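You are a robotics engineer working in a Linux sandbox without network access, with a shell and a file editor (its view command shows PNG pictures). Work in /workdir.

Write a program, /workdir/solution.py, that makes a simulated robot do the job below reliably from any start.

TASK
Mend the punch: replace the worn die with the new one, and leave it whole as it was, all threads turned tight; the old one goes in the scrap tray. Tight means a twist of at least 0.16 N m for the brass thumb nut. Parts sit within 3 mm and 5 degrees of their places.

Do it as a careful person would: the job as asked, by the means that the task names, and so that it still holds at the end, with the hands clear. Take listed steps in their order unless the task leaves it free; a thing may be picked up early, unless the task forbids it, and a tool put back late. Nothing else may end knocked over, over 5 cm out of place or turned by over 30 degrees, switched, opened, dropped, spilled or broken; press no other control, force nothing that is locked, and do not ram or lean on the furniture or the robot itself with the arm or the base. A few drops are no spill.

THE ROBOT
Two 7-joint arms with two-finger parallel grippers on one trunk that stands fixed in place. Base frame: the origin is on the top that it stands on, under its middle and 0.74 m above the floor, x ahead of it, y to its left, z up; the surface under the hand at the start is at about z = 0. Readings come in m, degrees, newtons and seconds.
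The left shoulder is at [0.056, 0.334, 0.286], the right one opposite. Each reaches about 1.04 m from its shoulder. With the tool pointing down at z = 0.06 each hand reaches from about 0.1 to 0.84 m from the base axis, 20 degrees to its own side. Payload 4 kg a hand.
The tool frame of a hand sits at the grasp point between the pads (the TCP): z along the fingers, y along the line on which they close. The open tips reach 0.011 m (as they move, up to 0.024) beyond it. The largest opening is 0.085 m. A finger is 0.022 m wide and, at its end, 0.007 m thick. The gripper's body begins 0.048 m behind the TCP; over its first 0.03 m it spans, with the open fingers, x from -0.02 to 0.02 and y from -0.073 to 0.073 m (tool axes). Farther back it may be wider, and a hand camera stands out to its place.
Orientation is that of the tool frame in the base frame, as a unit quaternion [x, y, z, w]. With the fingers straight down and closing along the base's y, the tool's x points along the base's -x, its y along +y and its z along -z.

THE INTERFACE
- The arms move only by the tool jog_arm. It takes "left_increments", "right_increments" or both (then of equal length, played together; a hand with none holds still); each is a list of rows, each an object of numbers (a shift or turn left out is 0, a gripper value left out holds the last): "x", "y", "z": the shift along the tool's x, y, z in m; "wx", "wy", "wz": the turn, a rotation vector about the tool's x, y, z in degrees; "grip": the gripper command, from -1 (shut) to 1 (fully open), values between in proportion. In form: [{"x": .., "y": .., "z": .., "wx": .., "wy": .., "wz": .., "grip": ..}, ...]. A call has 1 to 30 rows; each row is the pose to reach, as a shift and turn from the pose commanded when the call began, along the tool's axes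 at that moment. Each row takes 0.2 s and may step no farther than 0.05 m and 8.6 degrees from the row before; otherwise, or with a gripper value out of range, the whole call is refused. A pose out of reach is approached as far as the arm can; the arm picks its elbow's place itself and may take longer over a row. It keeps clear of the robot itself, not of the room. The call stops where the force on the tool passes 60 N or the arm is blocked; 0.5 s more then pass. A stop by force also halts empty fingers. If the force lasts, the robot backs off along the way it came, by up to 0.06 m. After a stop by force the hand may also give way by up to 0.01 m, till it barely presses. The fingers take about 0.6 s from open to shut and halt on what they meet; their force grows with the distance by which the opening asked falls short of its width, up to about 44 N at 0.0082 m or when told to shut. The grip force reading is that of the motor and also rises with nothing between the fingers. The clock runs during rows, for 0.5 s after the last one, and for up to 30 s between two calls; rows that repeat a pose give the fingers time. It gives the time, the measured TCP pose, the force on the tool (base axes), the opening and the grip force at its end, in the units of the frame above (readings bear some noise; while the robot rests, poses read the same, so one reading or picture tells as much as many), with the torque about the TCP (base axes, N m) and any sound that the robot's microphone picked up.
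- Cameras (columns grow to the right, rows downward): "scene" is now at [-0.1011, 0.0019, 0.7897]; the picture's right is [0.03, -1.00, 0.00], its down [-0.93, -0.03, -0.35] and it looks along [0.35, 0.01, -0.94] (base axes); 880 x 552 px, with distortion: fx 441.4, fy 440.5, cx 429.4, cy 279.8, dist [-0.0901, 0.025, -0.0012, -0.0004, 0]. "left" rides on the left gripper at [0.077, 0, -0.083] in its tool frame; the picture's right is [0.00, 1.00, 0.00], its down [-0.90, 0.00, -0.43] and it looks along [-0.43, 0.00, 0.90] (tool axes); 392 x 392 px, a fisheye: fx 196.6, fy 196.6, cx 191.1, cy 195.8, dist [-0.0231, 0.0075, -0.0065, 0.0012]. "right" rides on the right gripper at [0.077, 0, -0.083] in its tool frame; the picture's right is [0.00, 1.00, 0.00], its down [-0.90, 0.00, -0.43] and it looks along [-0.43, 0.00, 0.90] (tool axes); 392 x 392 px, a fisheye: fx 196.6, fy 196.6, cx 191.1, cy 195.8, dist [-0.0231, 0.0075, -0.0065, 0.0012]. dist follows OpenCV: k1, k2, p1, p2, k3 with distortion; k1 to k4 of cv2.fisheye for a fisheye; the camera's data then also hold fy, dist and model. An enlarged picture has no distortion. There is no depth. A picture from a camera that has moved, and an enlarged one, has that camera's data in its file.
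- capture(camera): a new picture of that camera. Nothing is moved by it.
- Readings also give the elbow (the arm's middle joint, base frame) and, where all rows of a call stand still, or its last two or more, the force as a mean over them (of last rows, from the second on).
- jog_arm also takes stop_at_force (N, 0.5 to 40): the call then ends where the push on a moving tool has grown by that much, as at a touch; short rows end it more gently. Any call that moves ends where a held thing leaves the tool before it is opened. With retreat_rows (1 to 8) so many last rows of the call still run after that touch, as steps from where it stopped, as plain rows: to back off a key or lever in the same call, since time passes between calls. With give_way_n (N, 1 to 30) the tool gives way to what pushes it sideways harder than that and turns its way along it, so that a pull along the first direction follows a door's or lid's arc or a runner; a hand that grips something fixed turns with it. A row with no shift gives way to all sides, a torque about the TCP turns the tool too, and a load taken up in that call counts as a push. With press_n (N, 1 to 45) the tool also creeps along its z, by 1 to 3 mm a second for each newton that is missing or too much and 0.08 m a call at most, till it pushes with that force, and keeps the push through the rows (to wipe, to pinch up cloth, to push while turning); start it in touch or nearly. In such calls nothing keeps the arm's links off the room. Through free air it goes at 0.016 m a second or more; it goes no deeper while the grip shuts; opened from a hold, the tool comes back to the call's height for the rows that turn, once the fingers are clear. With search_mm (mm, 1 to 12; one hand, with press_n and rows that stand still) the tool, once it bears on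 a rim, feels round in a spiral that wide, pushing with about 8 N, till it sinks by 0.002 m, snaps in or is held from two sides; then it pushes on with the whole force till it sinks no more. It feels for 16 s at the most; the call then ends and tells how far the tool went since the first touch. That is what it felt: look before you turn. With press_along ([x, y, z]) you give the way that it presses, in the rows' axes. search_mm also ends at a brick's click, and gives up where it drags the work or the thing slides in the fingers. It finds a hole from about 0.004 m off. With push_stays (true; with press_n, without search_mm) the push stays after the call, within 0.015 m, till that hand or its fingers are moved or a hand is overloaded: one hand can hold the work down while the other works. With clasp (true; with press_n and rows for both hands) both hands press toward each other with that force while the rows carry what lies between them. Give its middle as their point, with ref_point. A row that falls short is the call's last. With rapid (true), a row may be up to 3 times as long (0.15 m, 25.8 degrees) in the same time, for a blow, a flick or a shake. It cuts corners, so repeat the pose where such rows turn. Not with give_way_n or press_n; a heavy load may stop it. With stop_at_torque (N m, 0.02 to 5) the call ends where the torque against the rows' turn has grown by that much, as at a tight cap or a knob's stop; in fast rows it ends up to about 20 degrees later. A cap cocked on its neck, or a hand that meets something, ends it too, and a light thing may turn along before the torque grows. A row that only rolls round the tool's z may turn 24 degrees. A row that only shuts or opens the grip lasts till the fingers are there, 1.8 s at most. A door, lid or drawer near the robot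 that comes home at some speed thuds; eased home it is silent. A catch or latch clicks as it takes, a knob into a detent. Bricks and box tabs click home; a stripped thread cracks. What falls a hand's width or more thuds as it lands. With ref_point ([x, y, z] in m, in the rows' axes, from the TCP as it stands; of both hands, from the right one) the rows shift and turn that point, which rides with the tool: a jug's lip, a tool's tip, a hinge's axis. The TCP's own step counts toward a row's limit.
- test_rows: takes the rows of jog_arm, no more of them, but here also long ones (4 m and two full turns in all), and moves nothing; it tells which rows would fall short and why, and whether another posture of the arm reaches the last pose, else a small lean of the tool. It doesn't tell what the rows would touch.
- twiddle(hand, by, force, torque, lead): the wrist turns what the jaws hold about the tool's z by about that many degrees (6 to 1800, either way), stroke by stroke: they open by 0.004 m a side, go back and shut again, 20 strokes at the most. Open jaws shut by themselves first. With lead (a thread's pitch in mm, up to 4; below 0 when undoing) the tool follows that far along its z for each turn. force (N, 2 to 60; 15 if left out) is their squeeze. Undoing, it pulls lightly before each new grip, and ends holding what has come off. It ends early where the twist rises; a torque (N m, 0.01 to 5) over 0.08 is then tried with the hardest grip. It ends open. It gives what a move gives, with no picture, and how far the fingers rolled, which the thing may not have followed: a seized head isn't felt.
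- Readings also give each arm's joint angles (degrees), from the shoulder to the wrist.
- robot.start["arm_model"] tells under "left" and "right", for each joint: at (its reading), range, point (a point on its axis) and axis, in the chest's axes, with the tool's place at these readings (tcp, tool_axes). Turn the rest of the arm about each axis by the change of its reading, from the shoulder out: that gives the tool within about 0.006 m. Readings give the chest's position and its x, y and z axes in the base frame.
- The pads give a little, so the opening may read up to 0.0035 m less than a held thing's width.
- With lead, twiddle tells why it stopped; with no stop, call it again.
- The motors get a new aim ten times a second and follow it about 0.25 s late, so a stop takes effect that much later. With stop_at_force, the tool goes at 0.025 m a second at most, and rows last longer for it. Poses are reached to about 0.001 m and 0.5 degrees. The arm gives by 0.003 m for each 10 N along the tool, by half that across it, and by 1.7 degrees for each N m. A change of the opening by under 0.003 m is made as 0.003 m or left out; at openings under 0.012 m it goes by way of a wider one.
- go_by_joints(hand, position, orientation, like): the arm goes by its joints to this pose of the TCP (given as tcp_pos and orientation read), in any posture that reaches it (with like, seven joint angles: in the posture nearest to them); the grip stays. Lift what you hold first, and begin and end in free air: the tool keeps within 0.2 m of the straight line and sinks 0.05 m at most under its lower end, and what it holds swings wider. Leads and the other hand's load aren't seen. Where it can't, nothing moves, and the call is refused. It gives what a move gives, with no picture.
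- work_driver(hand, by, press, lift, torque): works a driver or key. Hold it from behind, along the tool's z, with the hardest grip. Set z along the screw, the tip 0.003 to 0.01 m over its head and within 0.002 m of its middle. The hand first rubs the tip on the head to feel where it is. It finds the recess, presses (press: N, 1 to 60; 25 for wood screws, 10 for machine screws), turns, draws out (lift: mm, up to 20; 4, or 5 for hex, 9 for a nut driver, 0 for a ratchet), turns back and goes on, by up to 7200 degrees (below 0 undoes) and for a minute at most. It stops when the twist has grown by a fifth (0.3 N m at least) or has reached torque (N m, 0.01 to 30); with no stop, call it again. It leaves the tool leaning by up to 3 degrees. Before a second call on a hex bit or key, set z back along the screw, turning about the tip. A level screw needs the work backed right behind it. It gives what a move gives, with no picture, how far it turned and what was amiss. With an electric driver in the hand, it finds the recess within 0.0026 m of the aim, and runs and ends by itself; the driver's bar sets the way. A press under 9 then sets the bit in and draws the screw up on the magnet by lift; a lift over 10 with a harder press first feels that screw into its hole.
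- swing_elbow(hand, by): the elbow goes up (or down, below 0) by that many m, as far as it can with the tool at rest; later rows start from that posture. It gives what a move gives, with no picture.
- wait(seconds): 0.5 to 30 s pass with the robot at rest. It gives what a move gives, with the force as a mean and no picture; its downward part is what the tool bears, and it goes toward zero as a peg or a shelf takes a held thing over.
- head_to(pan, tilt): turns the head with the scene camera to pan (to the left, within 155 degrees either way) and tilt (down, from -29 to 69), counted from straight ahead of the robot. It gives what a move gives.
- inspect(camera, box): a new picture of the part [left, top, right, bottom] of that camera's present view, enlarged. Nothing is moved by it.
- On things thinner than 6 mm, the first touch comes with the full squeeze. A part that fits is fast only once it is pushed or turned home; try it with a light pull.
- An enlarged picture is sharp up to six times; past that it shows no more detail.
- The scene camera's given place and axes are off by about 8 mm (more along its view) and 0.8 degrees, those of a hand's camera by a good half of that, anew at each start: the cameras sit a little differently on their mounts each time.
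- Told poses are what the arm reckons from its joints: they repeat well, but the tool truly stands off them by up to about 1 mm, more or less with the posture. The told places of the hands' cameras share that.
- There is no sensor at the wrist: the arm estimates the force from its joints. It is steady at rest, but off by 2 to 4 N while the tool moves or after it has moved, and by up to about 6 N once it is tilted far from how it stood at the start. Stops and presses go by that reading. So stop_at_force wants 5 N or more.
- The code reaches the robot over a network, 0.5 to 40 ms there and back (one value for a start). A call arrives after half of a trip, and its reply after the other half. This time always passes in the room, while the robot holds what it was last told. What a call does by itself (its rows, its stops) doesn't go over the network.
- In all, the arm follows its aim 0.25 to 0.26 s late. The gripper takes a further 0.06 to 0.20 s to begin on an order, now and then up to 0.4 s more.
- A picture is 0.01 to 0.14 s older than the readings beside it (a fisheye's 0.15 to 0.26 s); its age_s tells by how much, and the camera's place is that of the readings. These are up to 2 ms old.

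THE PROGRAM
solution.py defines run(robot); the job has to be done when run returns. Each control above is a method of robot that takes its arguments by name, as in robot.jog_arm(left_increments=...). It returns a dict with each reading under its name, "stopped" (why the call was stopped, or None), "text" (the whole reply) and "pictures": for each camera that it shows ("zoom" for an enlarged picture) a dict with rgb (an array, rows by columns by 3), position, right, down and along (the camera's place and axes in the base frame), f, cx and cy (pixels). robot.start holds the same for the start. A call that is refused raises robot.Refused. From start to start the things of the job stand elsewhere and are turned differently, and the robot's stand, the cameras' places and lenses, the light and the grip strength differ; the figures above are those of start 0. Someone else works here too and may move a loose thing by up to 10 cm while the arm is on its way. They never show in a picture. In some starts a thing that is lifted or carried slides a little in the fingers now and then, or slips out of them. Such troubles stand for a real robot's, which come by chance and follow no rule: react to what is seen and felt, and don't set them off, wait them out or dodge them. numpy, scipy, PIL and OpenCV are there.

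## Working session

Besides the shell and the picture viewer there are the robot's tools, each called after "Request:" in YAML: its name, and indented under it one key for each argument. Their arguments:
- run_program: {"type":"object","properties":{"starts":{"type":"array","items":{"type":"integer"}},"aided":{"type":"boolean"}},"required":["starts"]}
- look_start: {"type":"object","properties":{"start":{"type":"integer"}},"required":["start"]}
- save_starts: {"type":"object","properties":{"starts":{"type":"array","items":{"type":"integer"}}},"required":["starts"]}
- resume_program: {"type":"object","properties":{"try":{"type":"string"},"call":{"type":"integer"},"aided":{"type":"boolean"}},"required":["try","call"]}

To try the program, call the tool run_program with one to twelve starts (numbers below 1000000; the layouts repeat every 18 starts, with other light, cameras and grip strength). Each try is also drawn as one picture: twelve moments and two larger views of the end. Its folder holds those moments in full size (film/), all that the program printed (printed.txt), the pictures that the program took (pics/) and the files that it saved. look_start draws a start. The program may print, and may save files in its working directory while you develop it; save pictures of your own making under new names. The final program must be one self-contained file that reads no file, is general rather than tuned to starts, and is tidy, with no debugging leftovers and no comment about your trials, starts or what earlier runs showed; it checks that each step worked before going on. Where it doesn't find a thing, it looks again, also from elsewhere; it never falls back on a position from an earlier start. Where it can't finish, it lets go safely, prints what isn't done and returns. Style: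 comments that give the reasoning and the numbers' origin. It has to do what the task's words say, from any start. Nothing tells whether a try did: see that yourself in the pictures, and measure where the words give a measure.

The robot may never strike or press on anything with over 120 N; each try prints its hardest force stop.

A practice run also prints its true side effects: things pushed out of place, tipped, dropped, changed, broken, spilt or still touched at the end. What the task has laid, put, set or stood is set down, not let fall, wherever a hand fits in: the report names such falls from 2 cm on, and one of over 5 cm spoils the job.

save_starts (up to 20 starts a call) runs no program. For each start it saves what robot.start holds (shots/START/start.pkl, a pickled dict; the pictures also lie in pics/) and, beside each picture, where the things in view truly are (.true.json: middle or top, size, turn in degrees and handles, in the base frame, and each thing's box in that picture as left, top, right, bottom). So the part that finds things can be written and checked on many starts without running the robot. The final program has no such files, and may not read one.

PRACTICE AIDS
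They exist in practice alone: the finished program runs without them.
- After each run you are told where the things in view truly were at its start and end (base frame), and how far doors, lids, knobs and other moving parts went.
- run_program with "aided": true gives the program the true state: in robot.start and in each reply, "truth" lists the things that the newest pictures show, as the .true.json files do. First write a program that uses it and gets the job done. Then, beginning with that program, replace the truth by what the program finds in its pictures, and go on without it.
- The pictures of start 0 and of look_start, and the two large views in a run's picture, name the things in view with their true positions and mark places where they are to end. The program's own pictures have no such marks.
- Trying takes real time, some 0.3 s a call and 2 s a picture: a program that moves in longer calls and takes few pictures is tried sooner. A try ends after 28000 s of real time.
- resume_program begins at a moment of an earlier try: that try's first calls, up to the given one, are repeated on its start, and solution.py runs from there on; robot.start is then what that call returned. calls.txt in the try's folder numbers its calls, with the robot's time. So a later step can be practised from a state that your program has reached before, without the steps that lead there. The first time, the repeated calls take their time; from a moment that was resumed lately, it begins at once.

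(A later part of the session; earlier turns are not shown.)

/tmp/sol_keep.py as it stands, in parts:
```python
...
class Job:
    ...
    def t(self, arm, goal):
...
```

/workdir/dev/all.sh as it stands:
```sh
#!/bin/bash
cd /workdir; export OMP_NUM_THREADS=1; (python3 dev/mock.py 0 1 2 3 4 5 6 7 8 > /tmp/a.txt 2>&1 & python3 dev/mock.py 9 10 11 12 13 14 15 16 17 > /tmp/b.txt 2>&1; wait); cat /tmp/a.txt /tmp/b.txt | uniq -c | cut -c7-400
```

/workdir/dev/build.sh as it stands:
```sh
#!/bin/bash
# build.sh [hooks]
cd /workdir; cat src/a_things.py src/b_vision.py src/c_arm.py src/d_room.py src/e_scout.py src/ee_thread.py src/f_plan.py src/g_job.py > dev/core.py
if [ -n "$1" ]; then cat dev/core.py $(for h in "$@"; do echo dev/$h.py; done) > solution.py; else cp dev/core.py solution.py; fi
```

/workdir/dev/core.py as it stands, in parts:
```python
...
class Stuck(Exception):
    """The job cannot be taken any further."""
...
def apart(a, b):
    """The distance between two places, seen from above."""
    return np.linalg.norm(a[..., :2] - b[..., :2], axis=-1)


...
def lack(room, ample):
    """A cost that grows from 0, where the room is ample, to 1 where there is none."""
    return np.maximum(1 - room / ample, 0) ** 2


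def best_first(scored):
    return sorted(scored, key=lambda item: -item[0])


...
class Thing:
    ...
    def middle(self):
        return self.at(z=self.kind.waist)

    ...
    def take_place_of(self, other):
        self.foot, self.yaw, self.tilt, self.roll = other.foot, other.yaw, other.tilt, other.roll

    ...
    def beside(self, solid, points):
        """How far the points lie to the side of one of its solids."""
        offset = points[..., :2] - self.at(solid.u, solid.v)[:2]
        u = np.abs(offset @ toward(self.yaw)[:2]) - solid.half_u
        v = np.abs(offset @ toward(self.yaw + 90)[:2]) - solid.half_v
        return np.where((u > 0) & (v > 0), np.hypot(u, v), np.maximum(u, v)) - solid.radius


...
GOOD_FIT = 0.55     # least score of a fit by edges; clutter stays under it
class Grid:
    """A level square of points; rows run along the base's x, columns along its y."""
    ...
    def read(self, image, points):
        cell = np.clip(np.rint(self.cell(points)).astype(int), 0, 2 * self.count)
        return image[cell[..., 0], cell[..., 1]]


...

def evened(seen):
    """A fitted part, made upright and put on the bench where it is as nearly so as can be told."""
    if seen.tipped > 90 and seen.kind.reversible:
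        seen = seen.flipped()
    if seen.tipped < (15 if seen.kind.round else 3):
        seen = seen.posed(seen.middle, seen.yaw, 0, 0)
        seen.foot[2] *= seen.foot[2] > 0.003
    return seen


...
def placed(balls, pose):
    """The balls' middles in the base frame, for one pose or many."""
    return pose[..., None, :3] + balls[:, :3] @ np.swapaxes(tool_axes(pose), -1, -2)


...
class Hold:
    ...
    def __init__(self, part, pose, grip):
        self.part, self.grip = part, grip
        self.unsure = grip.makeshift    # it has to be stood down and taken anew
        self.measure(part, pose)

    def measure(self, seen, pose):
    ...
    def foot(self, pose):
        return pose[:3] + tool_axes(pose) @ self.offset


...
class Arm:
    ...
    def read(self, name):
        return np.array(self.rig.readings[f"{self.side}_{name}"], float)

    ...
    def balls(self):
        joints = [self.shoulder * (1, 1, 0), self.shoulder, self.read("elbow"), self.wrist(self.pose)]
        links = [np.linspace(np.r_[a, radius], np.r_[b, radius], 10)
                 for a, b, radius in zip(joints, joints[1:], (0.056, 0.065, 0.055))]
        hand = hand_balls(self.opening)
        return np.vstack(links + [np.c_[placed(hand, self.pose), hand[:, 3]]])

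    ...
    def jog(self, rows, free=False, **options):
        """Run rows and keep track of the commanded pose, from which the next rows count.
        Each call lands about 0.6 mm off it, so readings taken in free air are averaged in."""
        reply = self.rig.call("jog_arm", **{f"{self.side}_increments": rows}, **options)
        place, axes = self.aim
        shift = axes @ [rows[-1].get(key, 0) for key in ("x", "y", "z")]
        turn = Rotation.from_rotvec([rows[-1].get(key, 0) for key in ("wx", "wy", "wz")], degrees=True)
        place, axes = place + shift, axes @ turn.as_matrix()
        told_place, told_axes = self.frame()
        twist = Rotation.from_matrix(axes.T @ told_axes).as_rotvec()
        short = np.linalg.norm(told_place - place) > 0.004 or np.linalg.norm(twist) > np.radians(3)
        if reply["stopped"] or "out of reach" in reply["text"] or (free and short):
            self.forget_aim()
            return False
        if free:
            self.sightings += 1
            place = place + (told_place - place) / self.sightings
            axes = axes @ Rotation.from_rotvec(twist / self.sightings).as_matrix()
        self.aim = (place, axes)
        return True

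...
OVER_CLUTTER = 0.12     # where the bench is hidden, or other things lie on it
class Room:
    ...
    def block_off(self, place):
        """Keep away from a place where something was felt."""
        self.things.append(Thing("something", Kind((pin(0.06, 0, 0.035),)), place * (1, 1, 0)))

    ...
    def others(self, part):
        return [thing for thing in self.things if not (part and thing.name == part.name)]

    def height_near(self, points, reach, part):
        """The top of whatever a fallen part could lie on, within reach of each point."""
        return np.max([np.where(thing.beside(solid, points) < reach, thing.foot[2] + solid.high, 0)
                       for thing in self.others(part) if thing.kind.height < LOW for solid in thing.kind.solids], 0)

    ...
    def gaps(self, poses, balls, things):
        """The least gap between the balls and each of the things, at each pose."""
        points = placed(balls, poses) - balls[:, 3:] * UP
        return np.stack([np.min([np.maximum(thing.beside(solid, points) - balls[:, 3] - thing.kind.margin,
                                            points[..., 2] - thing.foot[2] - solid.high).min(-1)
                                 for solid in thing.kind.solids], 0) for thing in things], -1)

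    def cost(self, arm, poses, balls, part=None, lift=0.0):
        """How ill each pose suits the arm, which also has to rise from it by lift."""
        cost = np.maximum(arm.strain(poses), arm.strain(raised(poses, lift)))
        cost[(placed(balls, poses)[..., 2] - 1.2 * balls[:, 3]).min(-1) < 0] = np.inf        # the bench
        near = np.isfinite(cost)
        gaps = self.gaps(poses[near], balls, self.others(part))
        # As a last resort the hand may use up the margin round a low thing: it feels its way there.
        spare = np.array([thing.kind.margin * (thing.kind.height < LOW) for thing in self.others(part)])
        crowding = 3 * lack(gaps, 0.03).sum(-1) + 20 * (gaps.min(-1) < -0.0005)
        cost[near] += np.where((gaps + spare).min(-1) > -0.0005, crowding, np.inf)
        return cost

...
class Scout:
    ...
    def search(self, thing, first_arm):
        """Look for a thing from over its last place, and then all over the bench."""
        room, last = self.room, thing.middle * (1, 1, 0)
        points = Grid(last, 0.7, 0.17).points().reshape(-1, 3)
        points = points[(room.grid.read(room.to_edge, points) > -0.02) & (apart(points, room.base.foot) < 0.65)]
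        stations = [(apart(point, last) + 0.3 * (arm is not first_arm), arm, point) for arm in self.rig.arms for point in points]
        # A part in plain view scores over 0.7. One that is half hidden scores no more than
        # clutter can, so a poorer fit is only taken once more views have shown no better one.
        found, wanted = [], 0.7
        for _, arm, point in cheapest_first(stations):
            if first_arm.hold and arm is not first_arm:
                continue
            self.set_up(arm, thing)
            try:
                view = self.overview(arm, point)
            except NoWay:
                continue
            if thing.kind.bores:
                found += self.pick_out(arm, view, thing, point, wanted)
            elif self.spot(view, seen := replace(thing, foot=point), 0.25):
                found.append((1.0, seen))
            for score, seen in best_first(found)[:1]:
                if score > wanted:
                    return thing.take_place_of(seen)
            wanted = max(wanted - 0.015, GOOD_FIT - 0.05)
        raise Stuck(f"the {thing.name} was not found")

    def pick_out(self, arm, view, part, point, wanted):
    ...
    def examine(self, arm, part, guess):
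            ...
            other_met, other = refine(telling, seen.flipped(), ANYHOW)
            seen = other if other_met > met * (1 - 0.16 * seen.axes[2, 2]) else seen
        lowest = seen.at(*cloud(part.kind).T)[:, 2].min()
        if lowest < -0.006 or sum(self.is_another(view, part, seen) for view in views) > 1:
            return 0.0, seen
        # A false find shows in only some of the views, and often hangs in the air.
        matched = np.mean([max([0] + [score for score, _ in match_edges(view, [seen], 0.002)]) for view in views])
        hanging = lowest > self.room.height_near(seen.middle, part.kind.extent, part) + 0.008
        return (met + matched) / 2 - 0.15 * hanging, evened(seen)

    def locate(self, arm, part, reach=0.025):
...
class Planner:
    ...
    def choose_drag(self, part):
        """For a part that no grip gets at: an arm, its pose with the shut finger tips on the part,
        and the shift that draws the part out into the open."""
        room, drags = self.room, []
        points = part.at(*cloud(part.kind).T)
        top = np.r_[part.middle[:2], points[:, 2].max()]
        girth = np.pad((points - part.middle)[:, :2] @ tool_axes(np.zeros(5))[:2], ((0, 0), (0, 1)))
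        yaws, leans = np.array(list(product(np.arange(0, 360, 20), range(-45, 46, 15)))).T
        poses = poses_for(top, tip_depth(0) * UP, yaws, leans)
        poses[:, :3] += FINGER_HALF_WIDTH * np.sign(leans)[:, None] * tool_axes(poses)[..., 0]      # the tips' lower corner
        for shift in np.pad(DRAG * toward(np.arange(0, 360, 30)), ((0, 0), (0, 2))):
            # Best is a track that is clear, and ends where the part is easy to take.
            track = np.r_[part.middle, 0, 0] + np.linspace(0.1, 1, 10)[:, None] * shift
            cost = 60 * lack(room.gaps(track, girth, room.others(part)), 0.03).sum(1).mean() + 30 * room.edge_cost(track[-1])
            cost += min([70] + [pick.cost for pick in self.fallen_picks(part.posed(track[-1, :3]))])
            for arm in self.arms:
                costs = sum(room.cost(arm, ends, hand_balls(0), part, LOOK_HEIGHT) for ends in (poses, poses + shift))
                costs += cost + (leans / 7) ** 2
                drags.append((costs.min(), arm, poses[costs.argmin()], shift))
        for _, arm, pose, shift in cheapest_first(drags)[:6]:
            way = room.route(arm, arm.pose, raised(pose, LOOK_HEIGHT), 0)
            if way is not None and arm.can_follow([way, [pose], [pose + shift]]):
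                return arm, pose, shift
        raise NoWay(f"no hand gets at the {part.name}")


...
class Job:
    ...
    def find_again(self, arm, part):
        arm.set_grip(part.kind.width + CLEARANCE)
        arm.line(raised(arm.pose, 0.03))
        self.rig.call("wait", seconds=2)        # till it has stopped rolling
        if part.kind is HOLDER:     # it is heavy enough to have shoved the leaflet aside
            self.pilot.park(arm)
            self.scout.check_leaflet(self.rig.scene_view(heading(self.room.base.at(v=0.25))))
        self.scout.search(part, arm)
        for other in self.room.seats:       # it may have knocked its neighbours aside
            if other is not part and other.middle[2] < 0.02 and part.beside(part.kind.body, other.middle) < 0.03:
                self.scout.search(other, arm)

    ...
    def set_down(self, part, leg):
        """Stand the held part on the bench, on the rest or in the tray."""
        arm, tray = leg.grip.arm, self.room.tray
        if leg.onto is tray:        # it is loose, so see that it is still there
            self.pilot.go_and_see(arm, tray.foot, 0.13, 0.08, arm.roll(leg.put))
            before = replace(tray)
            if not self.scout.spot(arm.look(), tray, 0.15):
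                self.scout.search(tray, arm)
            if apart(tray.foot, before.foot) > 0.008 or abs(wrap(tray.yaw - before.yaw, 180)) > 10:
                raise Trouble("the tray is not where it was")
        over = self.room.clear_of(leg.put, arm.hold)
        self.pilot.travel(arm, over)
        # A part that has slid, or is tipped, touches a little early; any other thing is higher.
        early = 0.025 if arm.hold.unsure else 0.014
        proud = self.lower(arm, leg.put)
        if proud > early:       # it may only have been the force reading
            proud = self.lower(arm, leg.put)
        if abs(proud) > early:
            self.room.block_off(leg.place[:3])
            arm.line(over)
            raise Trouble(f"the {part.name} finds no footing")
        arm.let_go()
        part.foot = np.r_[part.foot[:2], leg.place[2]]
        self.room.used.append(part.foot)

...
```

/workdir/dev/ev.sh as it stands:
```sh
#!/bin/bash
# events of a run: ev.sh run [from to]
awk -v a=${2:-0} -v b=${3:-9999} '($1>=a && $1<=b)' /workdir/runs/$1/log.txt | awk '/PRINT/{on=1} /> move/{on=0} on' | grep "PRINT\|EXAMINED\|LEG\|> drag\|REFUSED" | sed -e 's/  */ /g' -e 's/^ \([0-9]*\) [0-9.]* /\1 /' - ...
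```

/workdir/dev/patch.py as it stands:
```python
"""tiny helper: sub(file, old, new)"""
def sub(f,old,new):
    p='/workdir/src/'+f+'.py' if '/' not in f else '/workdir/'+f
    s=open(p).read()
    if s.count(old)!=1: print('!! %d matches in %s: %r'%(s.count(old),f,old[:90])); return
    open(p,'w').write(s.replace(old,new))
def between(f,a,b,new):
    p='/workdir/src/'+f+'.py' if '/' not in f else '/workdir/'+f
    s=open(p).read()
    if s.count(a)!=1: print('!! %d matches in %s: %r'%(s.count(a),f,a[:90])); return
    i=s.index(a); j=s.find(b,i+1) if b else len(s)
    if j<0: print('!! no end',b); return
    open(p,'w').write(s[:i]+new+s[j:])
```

View /workdir/runs/022_start78/film.png

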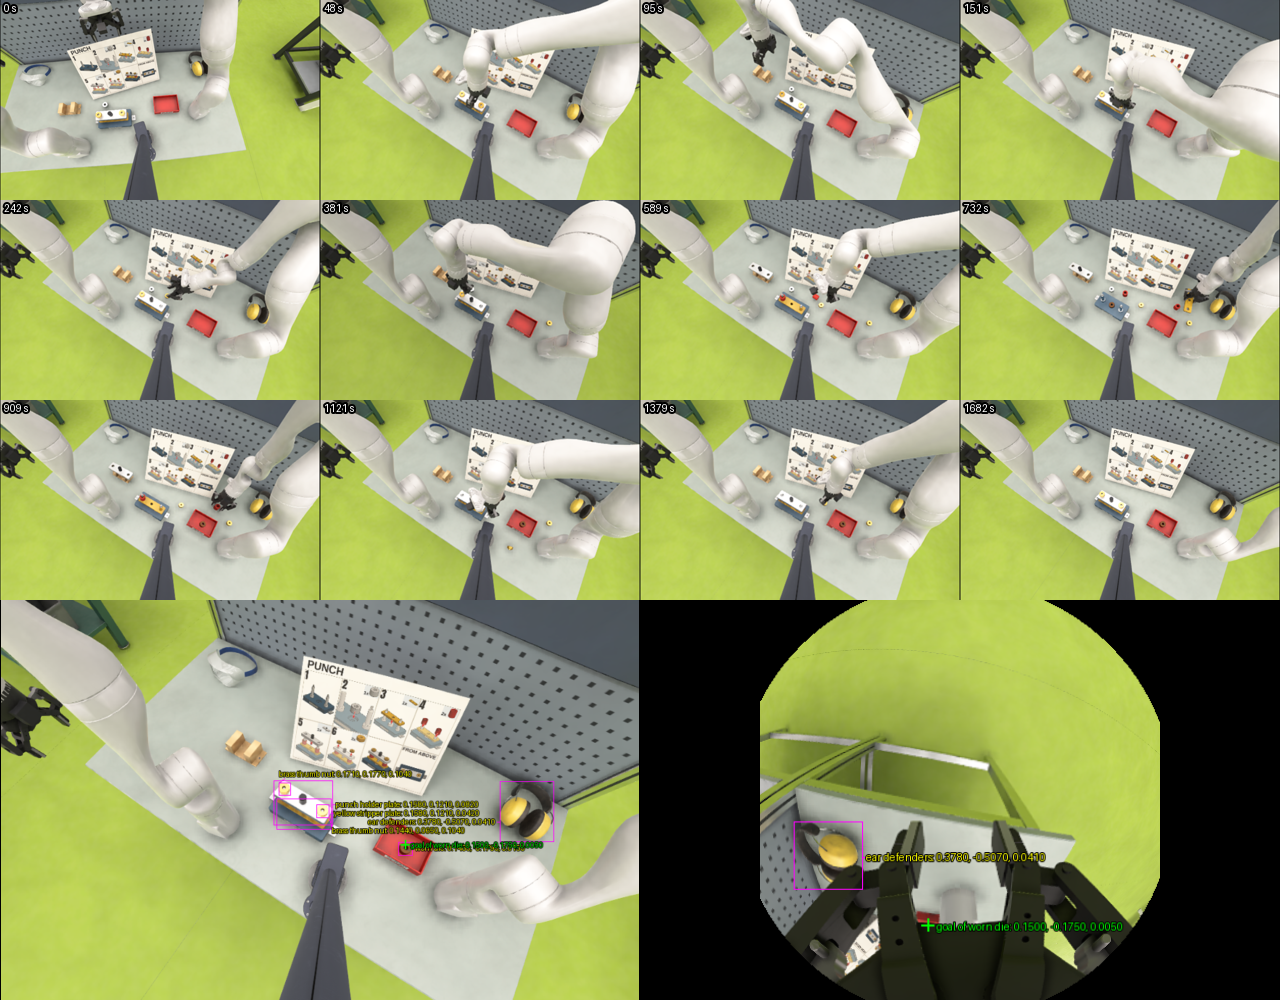

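```bash
cd /workdir && dev/ev.sh 022_start72 460 740; echo; dev/ev.sh 022_start74 570 790 | grep -v "EX no" | head -20; grep ROOM runs/022_start74/log.txt | grep -o "('leaflet.*"; echo; dev/ev.sh 022_start85 190 225;  grep ROOM runs/022_start85/log.txt | grep -o "('leaflet.*"; cat dev/try_state.py dev/state.py; sed -n 1,60p dev/views.py
```

```text
463 STAGED new die tilt 0.0 [0.26 -0.2 0.09]
468 the new die is not in the fingers
482 EX [0.203 -0.227 0.01] ypr -74 0 0 s0.91 [-0.5 -0.1] top -5 tilt 0/180
482 there is no way to carry the new die
484 there is no way to carry the new die
484 > drag new die
486 the left hand was stopped on its way
488 there is no way to carry the new die
488 > drag new die
494 the new die had to be drawn aside
514 EX [0.205 -0.266 0.013] ypr -81 0 0 s0.85 [0.2 0.6] top -1 tilt 0/180
514 LEG right -30 w 0.031 top [0. 0. 1] pick [0.205 -0.257 0.039 90 -30] put [0.312 -0.313 0.035 300 -30] None
521 the fingers met something at the new die
542 EX [0.203 -0.267 0.013] ypr -50 0 0 s0.86 [-1 -0.7] top -1 tilt 0/180
542 LEG right -30 w 0.031 top [0. 0. 1] pick [0.203 -0.258 0.039 90 -30] put [0.312 -0.313 0.035 300 -30] None
549 the fingers met something at the new die
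565 EX [0.206 -0.267 0.01] ypr -19 0 0 s0.86 [1 -0.2] top -5 tilt 0/180
565 > drag new die
570 the new die had to be drawn aside
584 EX [0.226 -0.302 0.01] ypr -30 0 0 s0.97 [1 -0.2] top -5 tilt 0/180
584 LEG right -17 w 0.031 top [-0. 0. 1] pick [0.231 -0.303 0.035 345 -17] put [0.310 -0.310 0.035 300 -17] None
592 the fingers met something at the new die
608 EX [0.227 -0.300 0.013] ypr -16 0 0 s0.87 [2 -0.7] top -2 tilt 0/180
608 LEG right -17 w 0.031 top [-0. 0. 1] pick [0.232 -0.299 0.038 15 -17] put [0.310 -0.310 0.035 300 -17] None
617 the fingers did not close on the new die alone
633 EX [0.225 -0.301 0.013] ypr -160 0 0 s0.87 [0.1 -2] top -1 tilt 0/180
633 > drag new die
633 no hand gets at the new die
637 LEG right -17 w 0.031 top [-0. 0. 1] pick [0.230 -0.299 0.038 15 -17] put [0.310 -0.310 0.035 300 -17] None
646 the fingers did not close on the new die alone
662 EX [0.222 -0.294 0.008] ypr 51 0 16 s0.90 [-1 2] top -2 tilt 16/180
662 > drag new die
662 no hand gets at the new die
664 LEG right -20 w 0.031 top [-0. 0. 1] pick [0.229 -0.297 0.029 343 -20] put [0.309 -0.306 0.032 0. -5] None
669 the fingers met something at the new die
683 EX [0.225 -0.298 0.01] ypr -65 0 0 s0.89 [1 -1] top -5 tilt 0/180
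683 > drag new die
683 no hand gets at the new die
685 LEG right -17 w 0.031 top [-0. 0. 1] pick [0.230 -0.296 0.035 15 -17] put [0.310 -0.310 0.035 300 -17] None
694 the fingers did not close on the new die alone
708 EX [0.225 -0.296 0.013] ypr -46 0 0 s0.88 [1 -1] top -1 tilt 0/180
708 > drag new die
708 no hand gets at the new die
710 LEG right -17 w 0.031 top [-0. 0. 1] pick [0.23 -0.293 0.038 30 -17] put [0.310 -0.310 0.035 300 -17] None
719 the fingers did not close on the new die alone
737 EX [0.223 -0.294 0.01] ypr -35 0 0 s0.88 [0.5 -0.9] top -5 tilt 0/180
737 > drag new die
737 no hand gets at the new die
737 Stopped: the new die could not be moved.
737 Not done: new die to the punch; stripper plate to the punch; left spring to the punch; right spring to the punch; holder plate to the punch; left 

570 STAGED right nut tilt 25 [0.23 0.04 0.12]
575 the right nut is not in the fingers
613 EX [0.147 0.146 0.054] ypr -95 1 113 s0.56 [-17 6] top -42 tilt 113/0
641 EX [0.162 0.010 0.096] ypr 176 4 93 s0.52 [-3 -131] top -1 tilt 93/0
718 EX [0.149 0.045 0.035] ypr -91 5 -61 s0.50 [-17 -94] top -62 tilt 62/0
782 there is no way to carry the right nut
784 there is no way to carry the right nut
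784 > drag right nut
784 no hand gets at the right nut
786 there is no way to carry the right nut
786 > drag right nut
786 no hand gets at the right nut
788 there is no way to carry the right nut
788 > drag right nut
788 no hand gets at the right nut
790 there is no way to carry the right nut
790 > drag right nut
790 no hand gets at the right nut
('leaflet', [0.437, 0.0, 0.0], -90.0), ('scrap tray', [0.195, -0.208, 0.0], -98.0), ('new die', [0.107, -0.058, 0.0], 89.1), ('rest', [0.265, 0.344, 0.0], -95.0), ('wall', [0.576, 0.044, 0.0], -95.3)]

196 STAGED worn die tilt 45 [0.22 -0.11 0.12]
201 the worn die is not in the fingers
215 EX [0.232 -0.036 0.015] ypr -58 0 0 s0.93 [-1 0.2] top 0.6 tilt 0/180
215 there is no way to carry the worn die
218 there is no way to carry the worn die
('leaflet', [0.471, 0.153, 0.0], -92.4), ('scrap tray', [0.185, -0.052, 0.0], -135.0), ('new die', [0.08, -0.196, -0.0], 67.3), ('rest', [0.225, 0.39, 0.0], -90.0), ('wall', [0.571, 0.116, 0.0], -90.2)]
import sys,time; sys.path.insert(0,'/workdir/dev')
from state import *
import mc
for a in sys.argv[1:]:
    run,n,name,goal=a.split(':'); job,T,scene=state(run,int(n)); p=T[name]; t=time.time()
    if 'holder' not in name and not (int(n)<140): T['holder plate'].foot=job.room.rest.foot+.045*UP
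    if run=='019_start49': T['right spring'].foot=np.array([.33,.04,0])
    d=Planner.choose_drag
    def cd(self,part):
        r=d(self,part); print(' drag',r[0].side,r[1],r[2][:2]); return r
    Planner.choose_drag=cd
    print(a,p.middle,p.yaw,mc.solve(job.rig.robot,job,p,T.get(goal)),p.yaw,'%.0fs'%(time.time()-t),flush=True)
    Planner.choose_drag=d
"""rebuild the room of a run at call n from its log"""
import sys,re
sys.path.insert(0,'/workdir/dev')
from views import *
import mock
def state(run,n):
    m=mock.Mock(int(run.split('start')[1])%18); job=Job(m); room=job.room
    lines=[l for l in open(f'/workdir/runs/{run}/log.txt') if l[:4].strip().isdigit() and int(l[:4])<=n]
    R=eval(next(l for l in lines if ' ROOM ' in l).split('ROOM')[1])
    K={nm:k for nm,k,u in STACK}|{'punch':BASE,'leaflet':LEAFLET,'scrap tray':TRAY,'new die':NEW_DIE,'rest':REST}
    T={nm:room.note(Thing(nm,K[nm],np.array(f),y)) for nm,f,y in R if nm in K}
    room.base,room.rest,room.tray=T['punch'],T['rest'],T['scrap tray']
    room.seats={T[nm]:replace(T[nm]) for nm,k,u in STACK}; room.seats[T['new die']]=room.seats[T['worn die']]
    scene=[r for r in load(run) if r['pic']['rgb'].shape[1]==880 and r['n']<=n][-1]['view']; room.chart(scene,room.base)
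    after=False; main=None
    for l in lines:
        after|=' ROOM ' in l
        if '> calibrate' in l and not main: main=job.rig.arms['right' in l]
        g=re.search(r'find_by_\w+ pic \d+ (.*) scores .* at \[(.*?)\].*dyaw (\S+)',l)
        if g and after and g[1] in T: T[g[1]].foot=np.array(g[2].split(),float)
        g=re.search(r'> search (\w+ \w+)',l)
        if g: sought=g[1]
        g=re.search(r'EXAMINED \[(.*?)\] ypr (\S+) (\S+) (\S+)',l)
        if g and after: T[sought].take_place_of(T[sought].posed(np.array(g[1].split(),float),*map(float,g.groups()[1:])))
        g=re.search(r'> choose_leg (\w+ \w+)',l)
        if g: cur=g[1]
        g=re.search(r'LEG.*put \[(.*?)\]',l)
        if g and 'plate' in cur: T[cur].yaw=float(g[1].split()[3])
        g=re.search(r'\. \w+ ([lr]) .* p \[(.*?)\] y(\S+) l(\S+) w(\S+)',l)
        if g:
            h='left' if g[1]=='l' else 'right'; p=np.r_[np.array(g[2].split(),float),float(g[3]),float(g[4])]; m.f[h]=(p[:3],tool_axes(p)); m.w[h]=float(g[5])
    import os
    if os.path.exists(f'/workdir/runs/{run}/rooms.pkl'):
        f=open(f'/workdir/runs/{run}/rooms.pkl','rb')
        with suppress(EOFError):
            while True:
                k,D=pickle.load(f)
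                if k<=n:
                    for nm in T: T[nm].take_place_of(Thing('',None,*D[nm]))
    job.rig.call('wait',seconds=1)
    for a in job.rig.arms: a.forget_aim(); a.parked=a is not main
    keep={p:replace(p) for p in room.seats}
    for p in room.seats: p.take_place_of(room.seats[p])
    job.planner=Planner(job.pilot,main)
    for p in room.seats: p.take_place_of(keep[p])
    return job,T,scene
def show(job,out='/tmp/m.png',marks=()):
    room=job.room; g=room.grid; P=g.points()
    im=np.dstack([np.clip(room.room_around/0.06,0,1)*150+(room.room_around>0)*100]*3).astype(np.uint8); im[room.to_clutter==0]=(0,0,120)
    for t in room.things:
        if t.kind is not WALL: im[np.abs(t.beside(t.kind.body,P))<0.002]=(0,200,0)
    for p in marks: c=g.cell(p).astype(int); im[c[0],c[1]]=(255,0,0)
    c=g.cell(room.base.foot).astype(int); im=im[max(c[0]-110,0):c[0]+170,max(c[1]-220,0):c[1]+220]
    cv2.imwrite(out,cv2.resize(im[::-1,::-1],None,fx=2,fy=2,interpolation=cv2.INTER_NEAREST))
import sys,pickle,glob
sys.path.insert(0,'/workdir/dev')
import core
from core import *
np.set_printoptions(precision=4,suppress=True,linewidth=200)
def load(run):
    f=open(f'/workdir/runs/{run}/views.pkl','rb')
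    while True:
        try: r=pickle.load(f)
        except EOFError: return
        v=View(r['pic'],r['spheres']); v.eye,v.axes,v.grey=r['eye'],r['axes'],r['grey']
        r['view']=v; r['n']=r['pic'].get('n'); r['run']=run
        r['thing']=Thing(r['name'],getattr(core,r['kind']),r['foot'],r['yaw'],r.get('tilt',0),r.get('roll',0)) if r['kind'] and hasattr(core,r['kind']) else None
        yield r
def sheet(ims,cols,out='/tmp/m.png',size=320):
    ims=[cv2.resize(i,(size,size*i.shape[0]//i.shape[1]),interpolation=cv2.INTER_AREA) for i in ims]
    h=max(i.shape[0] for i in ims); M=np.zeros((-(-len(ims)//cols)*h,cols*size,3),np.uint8)
    for k,i in enumerate(ims): M[k//cols*h:k//cols*h+i.shape[0],k%cols*size:k%cols*size+size]=i
    cv2.imwrite(out,M[...,::-1])
def lab(r,pts=None,text=''):
    im=np.array(r['pic']['rgb'],np.uint8).copy()
    if pts is not None:
        for x,y in r['view'].pixels(pts): cv2.circle(im,(int(round(x)),int(round(y))),1,(0,255,0),-1)
    cv2.putText(im,f"{r['run'][9:]}:{r['n']} {r['name']} {text}",(4,int(im.shape[1]/22)),0,im.shape[1]/700,(255,0,255),max(1,im.shape[1]//400)); return im
if __name__=='__main__':
    ns=set(map(int,sys.argv[3:])); ims={}
    for r in load(sys.argv[1]):
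        if r['n'] in ns: ims[r['n']]=lab(r)
    sheet(list(ims.values()),min(len(ims),1300//int(sys.argv[2])),size=int(sys.argv[2]))
```

```bash
cd /workdir && python3 - <<'E'
import re,glob,numpy as np
T=[];F=[];U=[]
for p in sorted(glob.glob('runs/022_*/log.txt')):
    for l in open(p):
        g=re.search(r'EXAMINED \[(.*?)\] ypr.* s(\d\.\d+) ?(miss mm \[(.*?)\])?',l)
        if g:
            s=float(g[2])
            if not g[3]: U.append((s,p[9:17],l[:4])); continue
            m=np.hypot(*map(float,g[4].split()))
            (T if m<7 else F).append((s,p[14:16],l[:4].strip()))
print('true',len(T),[t for t in sorted(T) if t[0]<0.74]); print('false',sorted(F)); print('unknown',U)
E
grep -h "stopped on its way" -B2 runs/022_start72/log.txt runs/022_start85/log.txt | grep "\. " | sed -e 's/  */ /g' | cut -c1-330; dev/ev.sh 022_start87 125 640 | grep -v "EX no"
```

```text
true 166 [(0.54, '87', '923'), (0.55, '88', '263'), (0.56, '87', '1015'), (0.58, '85', '374'), (0.59, '80', '552'), (0.59, '80', '649'), (0.6, '80', '698'), (0.6, '82', '457'), (0.61, '80', '685'), (0.63, '80', '541'), (0.63, '80', '569'), (0.63, '85', '455'), (0.63, '88', '250'), (0.64, '74', '210'), (0.64, '80', '735'), (0.65, '74', '149'), (0.65, '80', '485'), (0.65, '80', '633'), (0.65, '85', '436'), (0.65, '85', '469'), (0.66, '72', '256'), (0.66, '72', '269'), (0.66, '80', '621'), (0.66, '85', '392'), (0.67, '72', '244'), (0.67, '80', '504'), (0.67, '80', '672'), (0.67, '82', '446'), (0.67, '82', '484'), (0.67, '82', '495'), (0.67, '88', '237'), (0.69, '80', '723'), (0.69, '82', '360'), (0.69, '82', '522'), (0.7, '82', '404'), (0.71, '82', '546'), (0.72, '74', '252'), (0.72, '83', '294')]
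false [(0.5, '74', '718'), (0.5, '87', '331'), (0.5, '87', '987'), (0.51, '87', '915'), (0.52, '74', '641'), (0.54, '87', '956'), (0.55, '87', '892'), (0.56, '74', '613'), (0.61, '87', '979'), (0.63, '78', '523')]
unknown [(0.96, 'start72/', ' 348'), (0.85, 'start75/', ' 468'), (0.79, 'start75/', ' 621'), (0.51, 'start75/', ' 644'), (0.54, 'start75/', ' 652'), (0.82, 'start75/', ' 672'), (0.9, 'start75/', ' 695'), (0.79, 'start78/', ' 492'), (0.93, 'start83/', ' 319')]
 302 835.3 . jog_a r 1 p [ 0.0596 -0.7093 0.3507] y-89.8 l0.2 w0.0464 F [-0.9 0.8 1.3] Tz0.00 J-90,9,0,88,-0,82,1 
 303 839.7 . jog_a r 18 p [ 0.4007 -0.3552 0.1406] y-13.4 l-0.2 w0.0464 F [-0.7 2. -0.3] Tz-0.04 J-26,21,-27,119,14,43,-23 
 485 1186.2 . jog_a l 1 p [0.0601 0.7102 0.3502] y89.8 l-0.1 w0.0000 F [-0.2 0.3 0.4] Tz0.05 J-85,9,6,88,-1,83,1 
 486 1191.2 . jog_a l 21 p [0.3739 0.3074 0.2391] y-1.5 l1.5 w0.0000 F [ 0. -0.1 -0.1] Tz-0.16 J-24,6,-30,114,3,59,-6 
 502 1318.1 . jog_a r 1 p [ 0.06 -0.7097 0.3498] y269.8 l0.3 w0.0640 F [ 0.4 -0.4 0.3] Tz0.09 J-88,9,3,89,-0,82,1 
 503 1323.3 . jog_a r 22 p [ 0.3802 -0.2561 0.1229] y-14.4 l5.2 w0.0640 F [-0.6 -1.3 1.1] Tz0.08 J-2,19,-22,127,19,32,-48 
125 STAGED left nut tilt 0.0 [0.23 -0.16 0.12]
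130 the left nut is not in the fingers
165 EX [0.189 -0.067 0.016] ypr 138 13 90 s0.80 [2 2] top -1 tilt 90/90
176 EX [0.145 -0.089 0.011] ypr -39 0 0 s0.86 [-0.2 0.4] top 0.0 tilt 0/0
179 LEG right 30 w 0.029 top [-0.3 0. 0.9] pick [0.2 -0.058 0.031 213 30] put [0.135 0.149 0.029 45 -40] None
205 the fingers met something at the left nut
274 EX [0.189 -0.067 0.017] ypr 138 17 89 s0.82 [2 2] top -0.8 tilt 89/90
286 EX [0.145 -0.089 0.011] ypr -31 0 0 s0.93 [-0.4 1] top 0.0 tilt 0/0
286 LEG right 30 w 0.029 top [-0.3 0. 0.9] pick [0.199 -0.058 0.032 212 30] put [0.135 0.15 0.029 45 -40] None
291 the fingers met something at the left nut
331 EX [0.163 -0.245 0.084] ypr -79 -4 112 s0.50 [18 -155] top 83 tilt 112/0
346 EX [0.188 -0.066 0.017] ypr 138 2 89 s0.81 [1 2] top -0.2 tilt 89/90
358 EX [0.145 -0.089 0.011] ypr -33 0 0 s0.94 [-0.3 0.7] top 0.0 tilt 0/0
358 > drag left nut
363 the left nut had to be drawn aside
429 EX [0.197 -0.074 0.016] ypr 135 2 89 s0.83 [1 2] top -4 tilt 89/90
429 LEG right 30 w 0.029 top [-0.3 0. 0.9] pick [0.208 -0.066 0.032 210 30] put [0.135 0.15 0.029 45 -40] None
434 the fingers met something at the left nut
491 EX [0.197 -0.074 0.017] ypr 134 14 89 s0.82 [1 2] top -4 tilt 89/90
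503 EX [0.145 -0.089 0.011] ypr 57 0 0 s0.92 [-0.3 0.7] top 0.0 tilt 0/0
503 LEG right 30 w 0.029 top [-0.3 0. 0.9] pick [0.208 -0.066 0.032 209 30] put [0.135 0.149 0.029 45 -40] None
508 the fingers met something at the left nut
547 EX [0.197 -0.074 0.016] ypr 134 20 90 s0.85 [1 2] top -6 tilt 90/90
559 EX [0.145 -0.089 0.011] ypr 25 0 0 s0.93 [-0.3 0.7] top 0.0 tilt 0/0
559 > drag left nut
564 the left nut had to be drawn aside
589 EX [0.202 -0.079 0.015] ypr 131 7 90 s0.81 [2 2] top -4 tilt 90/90
589 LEG right 30 w 0.029 top [-0.3 0. 1] pick [0.213 -0.072 0.031 206 30] put [0.136 0.151 0.028 45 -45] None
612 EX [0.127 0.143 0.011] ypr -35 0 0 s0.88 [-0.3 0.2] top 0.0 tilt 0/0
```

```bash
cd /workdir && export OMP_NUM_THREADS=1 && python3 - <<'E'
import sys; sys.path.insert(0,'dev')
from patch import *
# tolerance grows with the way
sub('c_arm',"""        short = np.linalg.norm(told_place - place) > 0.004 or np.linalg.norm(twist) > np.radians(3)
""","""        slack = 0.004 + np.radians(1) * np.linalg.norm(shift)       # the rows' axes are known to a degree
        short = np.linalg.norm(told_place - place) > slack or np.linalg.norm(twist) > np.radians(3)
""")
# clutter
sub('d_room',"""        cost[(placed(balls, poses)[..., 2] - 1.2 * balls[:, 3]).min(-1) < 0] = np.inf        # the bench
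""","""        points, radii = placed(balls, poses), balls[:, 3]
        cost[(points[..., 2] - 1.2 * radii).min(-1) < 0] = np.inf        # the bench
        # What looks like clutter may be only a shadow, or bench that the head did not see.
        to_clutter = np.maximum(self.grid.read(self.to_clutter, points), points[..., 2] - OVER_CLUTTER + 0.04)
        cost += 10 * lack((to_clutter - radii).min(-1), 0.04)
""")
# footing
sub('c_arm',"""        self.unsure = grip.makeshift    # it has to be stood down and taken anew
""","""        self.unsure = grip.makeshift    # it has to be stood down and taken anew
        self.early = 0.0                # by how much it last touched down too soon
""")
sub('g_job',"""        if abs(proud) > early:
            self.room.block_off(leg.place[:3])
""","""        # What is felt alike at two places is the part itself, which hangs lower than it did.
        if abs(proud) > early and abs(proud - arm.hold.early) > 0.003:
            arm.hold.early = max(proud, 0)
            self.room.block_off(leg.place[:3])
""")
# drag: not through things
sub('f_plan',"""            cost = 60 * lack(room.gaps(track, girth""","""            from_middle = room.gaps(track, np.zeros((1, 4)), room.others(part))
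            if from_middle.min() < min(from_middle[0].min(), 0) - 0.001:
                continue        # it would shove something along
            cost = 60 * lack(room.gaps(track, girth""")
# tray re-found
sub('g_job',"""        for other in self.room.seats:       # it may have knocked its neighbours aside
            if other is not part and other.middle[2] < 0.02 and part.beside(part.kind.body, other.middle) < 0.03:
""","""        for other in (*self.room.seats, self.room.tray):        # it may have knocked its neighbours aside
            gap = min(part.beside(part.kind.body, other.middle), other.beside(other.kind.body, part.middle))
            if other is not part and other.middle[2] < 0.02 and gap < 0.03:
""")
# thin floors
sub('b_vision','''def evened(seen):
    """A fitted part, made upright and put on the bench where it is as nearly so as can be told."""''','''def evened(seen, floor):
    """A fitted part, made upright and put on the floor under it where it is as nearly so as can be told."""''')
sub('b_vision',"""        seen.foot[2] *= seen.foot[2] > 0.003
""","""        if seen.foot[2] < floor + 0.003:
            seen.foot[2] = floor
""")
sub('e_scout',"""        return (met + matched) / 2 - 0.15 * hanging, evened(seen)
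""","""        floor = self.room.height_near(seen.middle, 0, part)     # anything thicker than 8 mm may be a roof
        return (met + matched) / 2 - 0.15 * hanging, evened(seen, floor * (floor < 0.008))
""")
# search
sub('e_scout',"""        points = Grid(last, 0.7, 0.17).points().reshape(-1, 3)
        points = points[(room.grid.read(room.to_edge, points) > -0.02) & (apart(points, room.base.foot) < 0.65)]
""","""        points = Grid(last, 0.8, 0.17).points().reshape(-1, 3)
        points = points[room.grid.read(room.to_edge, points) > -0.02]
""")
sub('e_scout',"""        found, wanted = [], 0.7
""","""        found, wanted = [(0.0, None)], 0.7
""")
sub('e_scout',"""            for score, seen in best_first(found)[:1]:
                if score > wanted:
                    return thing.take_place_of(seen)
            wanted = max(wanted - 0.015, GOOD_FIT - 0.05)
        raise Stuck(f"the {thing.name} was not found")
""","""            if best_first(found)[0][0] > wanted:
                break
            wanted = max(wanted - (0.005 if thing.kind.round else 0.015), GOOD_FIT)     # more things look round
        score, seen = best_first(found)[0]
        if score < GOOD_FIT - 0.05:
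            raise Stuck(f"the {thing.name} was not found")
        thing.take_place_of(seen)
""")
E
dev/build.sh; grep -n "evened" dev/*.py | grep -v core.py; cat dev/mc.sh; sed -n 1,200p dev/mc.py
```

```text
#!/bin/bash
cd /workdir; export OMP_NUM_THREADS=1; (python3 dev/mc.py $1 $2 0 1 2 3 4 5 6 7 8 > /tmp/ma.txt 2>&1 & python3 dev/mc.py $1 $2 9 10 11 12 13 14 15 16 17 > /tmp/mb.txt 2>&1; wait); cat /tmp/ma.txt /tmp/mb.txt > /tmp/mc.txt; grep -c OK /tmp/mc.txt; grep -v ^OK /tmp/mc.txt | tr -d "'()" | cut -c1-170
"""planner coverage for random fallen poses: mc.py seed per_carry layouts..."""
import sys,copy,os,collections
sys.path.insert(0,'/workdir/dev')
from mock import *
def snaps(n):
    f=f'/tmp/snap{n}.pkl'
    m=Mock(n); job=Job(m); main,stack,die=job.scout.survey(); job.planner=Planner(job.pilot,main)
    if not os.path.exists(f):
        S=[]; tr=Pilot.travel
        def t(self,arm,goal):
            if arm.hold:
                way=self.room.route(arm,arm.pose,goal,arm.opening,arm.hold)
                if apart(way[0],way[-1])>.09: S.append((arm.hold.part.name,j2.steps[0][1] and j2.steps[0][1].name,arm.side,way,arm.hold.yaw,{x.name:(x.foot.copy(),x.yaw) for x in self.room.things}))
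            return tr(self,arm,goal)
        Pilot.travel=t; j2=Job(Mock(n))
        with contextlib.redirect_stdout(io.StringIO()): j2.work()
        Pilot.travel=tr; pickle.dump(S,open(f,'wb'))
    return m,job,pickle.load(open(f,'rb'))
def rest(p,z=0):
    p.foot=p.foot+(z-p.at(*cloud(p.kind).T)[:,2].min())*UP
def hit(room,p,z):
    P=p.at(*cloud(p.kind).T); P=np.vstack([P,(P+p.middle)/2,(3*P+p.middle)/4])
    return min((t.beside(s,P).min() for t in room.others(p) for s in t.kind.solids if t.foot[2]+s.high>z+.001 and t.foot[2]+s.low<z+.03))<0.001
def fall(room,p,xy,yaw,rng):
    k=p.kind
    roll=rng.choice({NUT:[0,180,180,90,42],HOLDER:[90,118,58],STRIPPER:[0]}.get(k,[0,90,90]))*rng.choice([-1,1])
    p.yaw,p.tilt,p.roll=(rng.uniform(0,360) if k.round else yaw+rng.normal()*15),0,roll
    d=toward(p.yaw)*rng.choice([-1,1]) if k.round else toward(rng.uniform(0,360))
    far=rng.exponential(.08 if k.round and abs(roll)==90 else .03)
    for i in range(200):
        p.take_place_of(p.posed(np.r_[xy+rng.normal(size=2)*.001*i,0]))
        z=.024 if k.round and room.base.beside(BASE.body,p.middle)<-.003 else .005 if k.round and room.tray.beside(TRAY.body,p.middle)<0 else 0
        rest(p,z)
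        if not hit(room,p,z): break
    for i in range(int(far/.002)):
        q=p.posed(p.middle+.002*d)
        if hit(room,q,z) or room.grid.read(room.to_edge,q.middle)<.02 or (z==.024 and room.base.beside(BASE.body,q.middle)>-.003): break
        p.take_place_of(q)
def settle(p,leg):
    h=Hold(p,leg.pick,leg.grip); A=tool_axes(leg.put); up=A@leg.grip.up; mid=leg.put[:3]+A@leg.grip.middle
    if abs(up[2])>.5: p.take_place_of(Thing('',p.kind,leg.place[:3].copy(),leg.place[3]))
    else: p.take_place_of(p.posed(mid,heading(up)+90,0,90)); rest(p)
def setarm(m,job,side,pose):
    m.f[side]=(pose[:3],tool_axes(pose)); job.rig.call('wait',seconds=1)
    for a in job.rig.arms:
        a.forget_aim()
        if a.side==side: a.parked=False
def setup(m,job,snap,seed):
    name,goal,side,way,hy,T=snap; room=job.room; N={t.name:t for t in room.things}; rng=np.random.default_rng(seed); room.used=[]
    for p in list(room.seats)+[room.tray]: p.take_place_of(Thing('',p.kind,*T[p.name]))
    i=np.argmin(abs(apart(way,way[0])-rng.uniform()*apart(way[0],way[-1]))); w=way[i]
    setarm(m,job,'left' if side=='right' else 'right',np.array([.3,.55*(1 if side=='right' else -1),.25,0,0])); job.rig.arms[side!='right'].parked=True; setarm(m,job,side,np.r_[w[:2],.2,w[3],0]); p=N[name]; fall(room,p,w[:2],w[3]+hy,rng)
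    return p,goal and N[goal]
def solve(m,job,p,goal):
    out=''
    for i in range(7):
        try:
            leg=job.planner.choose_leg(p,goal,1); settle(p,leg); job.room.used.append(p.foot); setarm(m,job,leg.grip.arm.side,np.r_[leg.put[:2],.2,leg.put[3:]]); out+=' %s%d>%d'%(leg.grip.arm.side[0],leg.pick[4],leg.put[4])+'_'*bool(p.tipped)
            if leg.onto is goal and not p.tipped: return True,out
        except NoWay:
            try: arm,pose,shift=job.planner.choose_drag(p)
            except NoWay: return False,out+' nodrag'
            p.foot=p.foot+shift[:3]; out+=' drag'
    return False,out
if __name__=='__main__':
    for n in map(int,sys.argv[3:]):
        m,job,S=snaps(n)
        for j,s in enumerate(S):
            for k in range(int(sys.argv[2])):
                seed=int(sys.argv[1])*100000+n*1000+j*10+k; p,goal=setup(m,job,s,seed); room=job.room; o=p.middle-room.base.foot; t=time.time()
                P=p.at(*cloud(p.kind).T); near=sorted((round(1000*x.beside(x.kind.body,P).min()),x.name) for x in room.others(p))[:2]
                d='%d %s roll %d yaw %d at %.2f,%.2f,%.2f %s'%(seed,p.name,p.roll,p.yaw,*p.middle,near)
                ok,out=solve(m,job,p,goal); print('OK' if ok else 'FAIL',d,out,'%.0fs'%(time.time()-t),flush=True)
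```

```bash
cd /workdir && time dev/all.sh | cut -c1-260
```

```text
1 0  nut r0(0.26,0.19)  nut r0(-0.14,0.08)  hol r10(-0.27,0.08)  spr r0(0.16,0.03)  spr r0(0.35,0.21)  str r0(0.30,0.30)  die r0(0.29,0.06)>-10  die r-17(0.42,0.17)* | sim 785 calls 379 pics 50 cpu 28
1 1  nut r0(0.01,0.12)  nut r0(-0.11,0.11)  hol r0(-0.27,0.08)  spr r0(0.24,0.19)  spr r0(-0.18,-0.03)  str r0(0.33,0.25)  die r0(0.29,0.07)>-17  die r-17(0.14,0.10)* | sim 772 calls 377 pics 50 cpu 28
1 2  nut r0(0.15,0.07)  nut r0(-0.16,0.04)  hol r10(-0.27,0.08)  spr r0(-0.22,0.20)  spr r0(0.02,0.10)  str r0(0.35,0.21)  die r0(0.29,0.06)>-17 | sim 764 calls 366 pics 48 cpu 26
1 3  nut r0(-0.13,0.12)  nut r0(-0.18,-0.02)  hol r0(-0.27,0.08)  spr r0(-0.04,0.11)  spr r0(-0.21,0.19)  str r0(-0.31,0.21)  die r0(0.27,0.05)>-24  die r-17(0.06,0.11)* | sim 776 calls 378 pics 50 cpu 27
1 4  nut r0(0.12,0.12)  nut r0(-0.13,0.10)  hol r10(-0.27,0.09)  spr r0(0.19,0.19)  spr r0(0.28,0.19)  str r0(0.23,0.29)  die r0(0.29,0.06)>-10 | sim 749 calls 363 pics 48 cpu 27
1 5  nut l0(0.10,0.13)  nut l0(-0.12,0.11)  hol l0(-0.27,0.09)  spr l0(-0.04,0.13)  spr l0(-0.17,-0.02)  str l0(-0.29,0.28)  die l0(0.26,0.06)>24 | sim 732 calls 360 pics 48 cpu 26
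1 6  nut r0(0.14,0.11)  nut r0(-0.17,0.00)  hol r10(-0.27,0.08)  spr r0(0.06,0.11)  spr r0(0.22,0.17)  str r0(0.36,0.27)  die r0(0.29,0.06)>-17 | sim 755 calls 363 pics 48 cpu 27
1 7  nut r0(0.14,0.09)  nut r0(-0.07,0.13)  hol r-10(-0.27,0.09)  spr r0(0.36,0.18)  spr r0(-0.14,0.14)  str r0(0.49,0.10)  die r0(0.29,0.05)>-10 | sim 767 calls 367 pics 48 cpu 27
1 8  nut r0(0.16,0.13)  nut r0(-0.13,0.09)  hol r10(-0.27,0.08)  spr r0(0.29,0.20)  spr r0(0.01,0.12)  str r0(0.34,0.26)  die r0(0.29,0.06)>-10 | sim 751 calls 364 pics 48 cpu 29
1 9  nut r0(0.06,0.13)  nut r0(-0.07,0.12)  hol r10(-0.27,0.08)  spr r0(0.28,0.20)  spr r0(-0.14,0.13)  str r0(0.34,0.28)  die r0(0.29,0.06) | sim 755 calls 364 pics 48 cpu 27
1 10  nut r0(0.16,0.06)  nut r0(-0.13,0.09)  hol r17(-0.27,0.09)  spr r0(0.44,0.11)  spr r0(0.38,0.18)  str r0(0.54,0.07)  die r0(0.29,0.06)the tray is not where it was; trying again
1   die r0(0.29,0.06) | sim 772 calls 368 pics 49 cpu 26
1 11  nut r0(0.15,0.07)  nut r0(-0.18,-0.01)  hol r10(-0.27,0.08)  spr r0(-0.14,0.12)  spr r0(-0.01,0.11)  str r0(0.40,0.16)  die r0(0.29,0.06)>-10 | sim 750 calls 363 pics 48 cpu 26
1 12  nut r0(0.06,0.13)  nut r0(-0.19,-0.02)  hol r10(-0.27,0.08)  spr r0(0.14,0.09)  spr r0(-0.04,0.15)  str r0(0.22,0.21)  die r0(0.29,0.05)>-17 | sim 757 calls 365 pics 48 cpu 27
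1 13  nut r0(0.26,0.14)  nut r0(-0.13,0.11)  hol r10(-0.27,0.08)  spr r0(-0.01,0.12)  spr r0(0.33,0.20)  str r0(0.26,0.27)  die r0(0.17,0.04)the tray is not where it was; trying again
1   die r0(0.15,0.05)  die r-24(0.41,0.16)* | sim 773 calls 380 pics 51 cpu 27
1 14  nut r0(-0.13,0.12)  nut r0(-0.04,0.11)  hol r10(-0.27,0.09)  spr r0(0.37,0.20)  spr r0(0.03,0.12)  str r0(-0.06,-0.14)  die r0(0.29,0.06) | sim 768 calls 378 pics 48 cpu 27
1 15  nut l0(-0.18,-0.02)  nut l0(-0.29,0.21)  hol l0(-0.27,0.08)  spr l0(-0.38,0.17)  spr l0(-0.14,0.07)  str l0(-0.14,-0.10)  die l0(-0.36,0.26)*  die l10(0.27,-0.08)>30  die l17(-0.28,0.30)* | sim 810 calls 406 pics 56 cpu 30
1 16  nut r0(0.09,0.13)  nut r0(-0.15,0.06)  hol r17(-0.27,0.08)  spr r0(0.20,0.18)  spr r0(-0.00,0.11)  str r0(0.29,0.23)  die r0(0.29,0.06) | sim 751 calls 363 pics 48 cpu 27
1 17  nut l0(0.15,0.12)  nut l0(-0.15,0.05)  hol l0(-0.27,0.08)  spr l0(0.07,0.10)  spr l0(-0.20,-0.01)  str l0(-0.03,-0.13)  die l0(0.23,-0.00)>10 | sim 733 calls 362 pics 48 cpu 26
real	4m5.417s
user	7m58.021s
sys	0m2.724s
```

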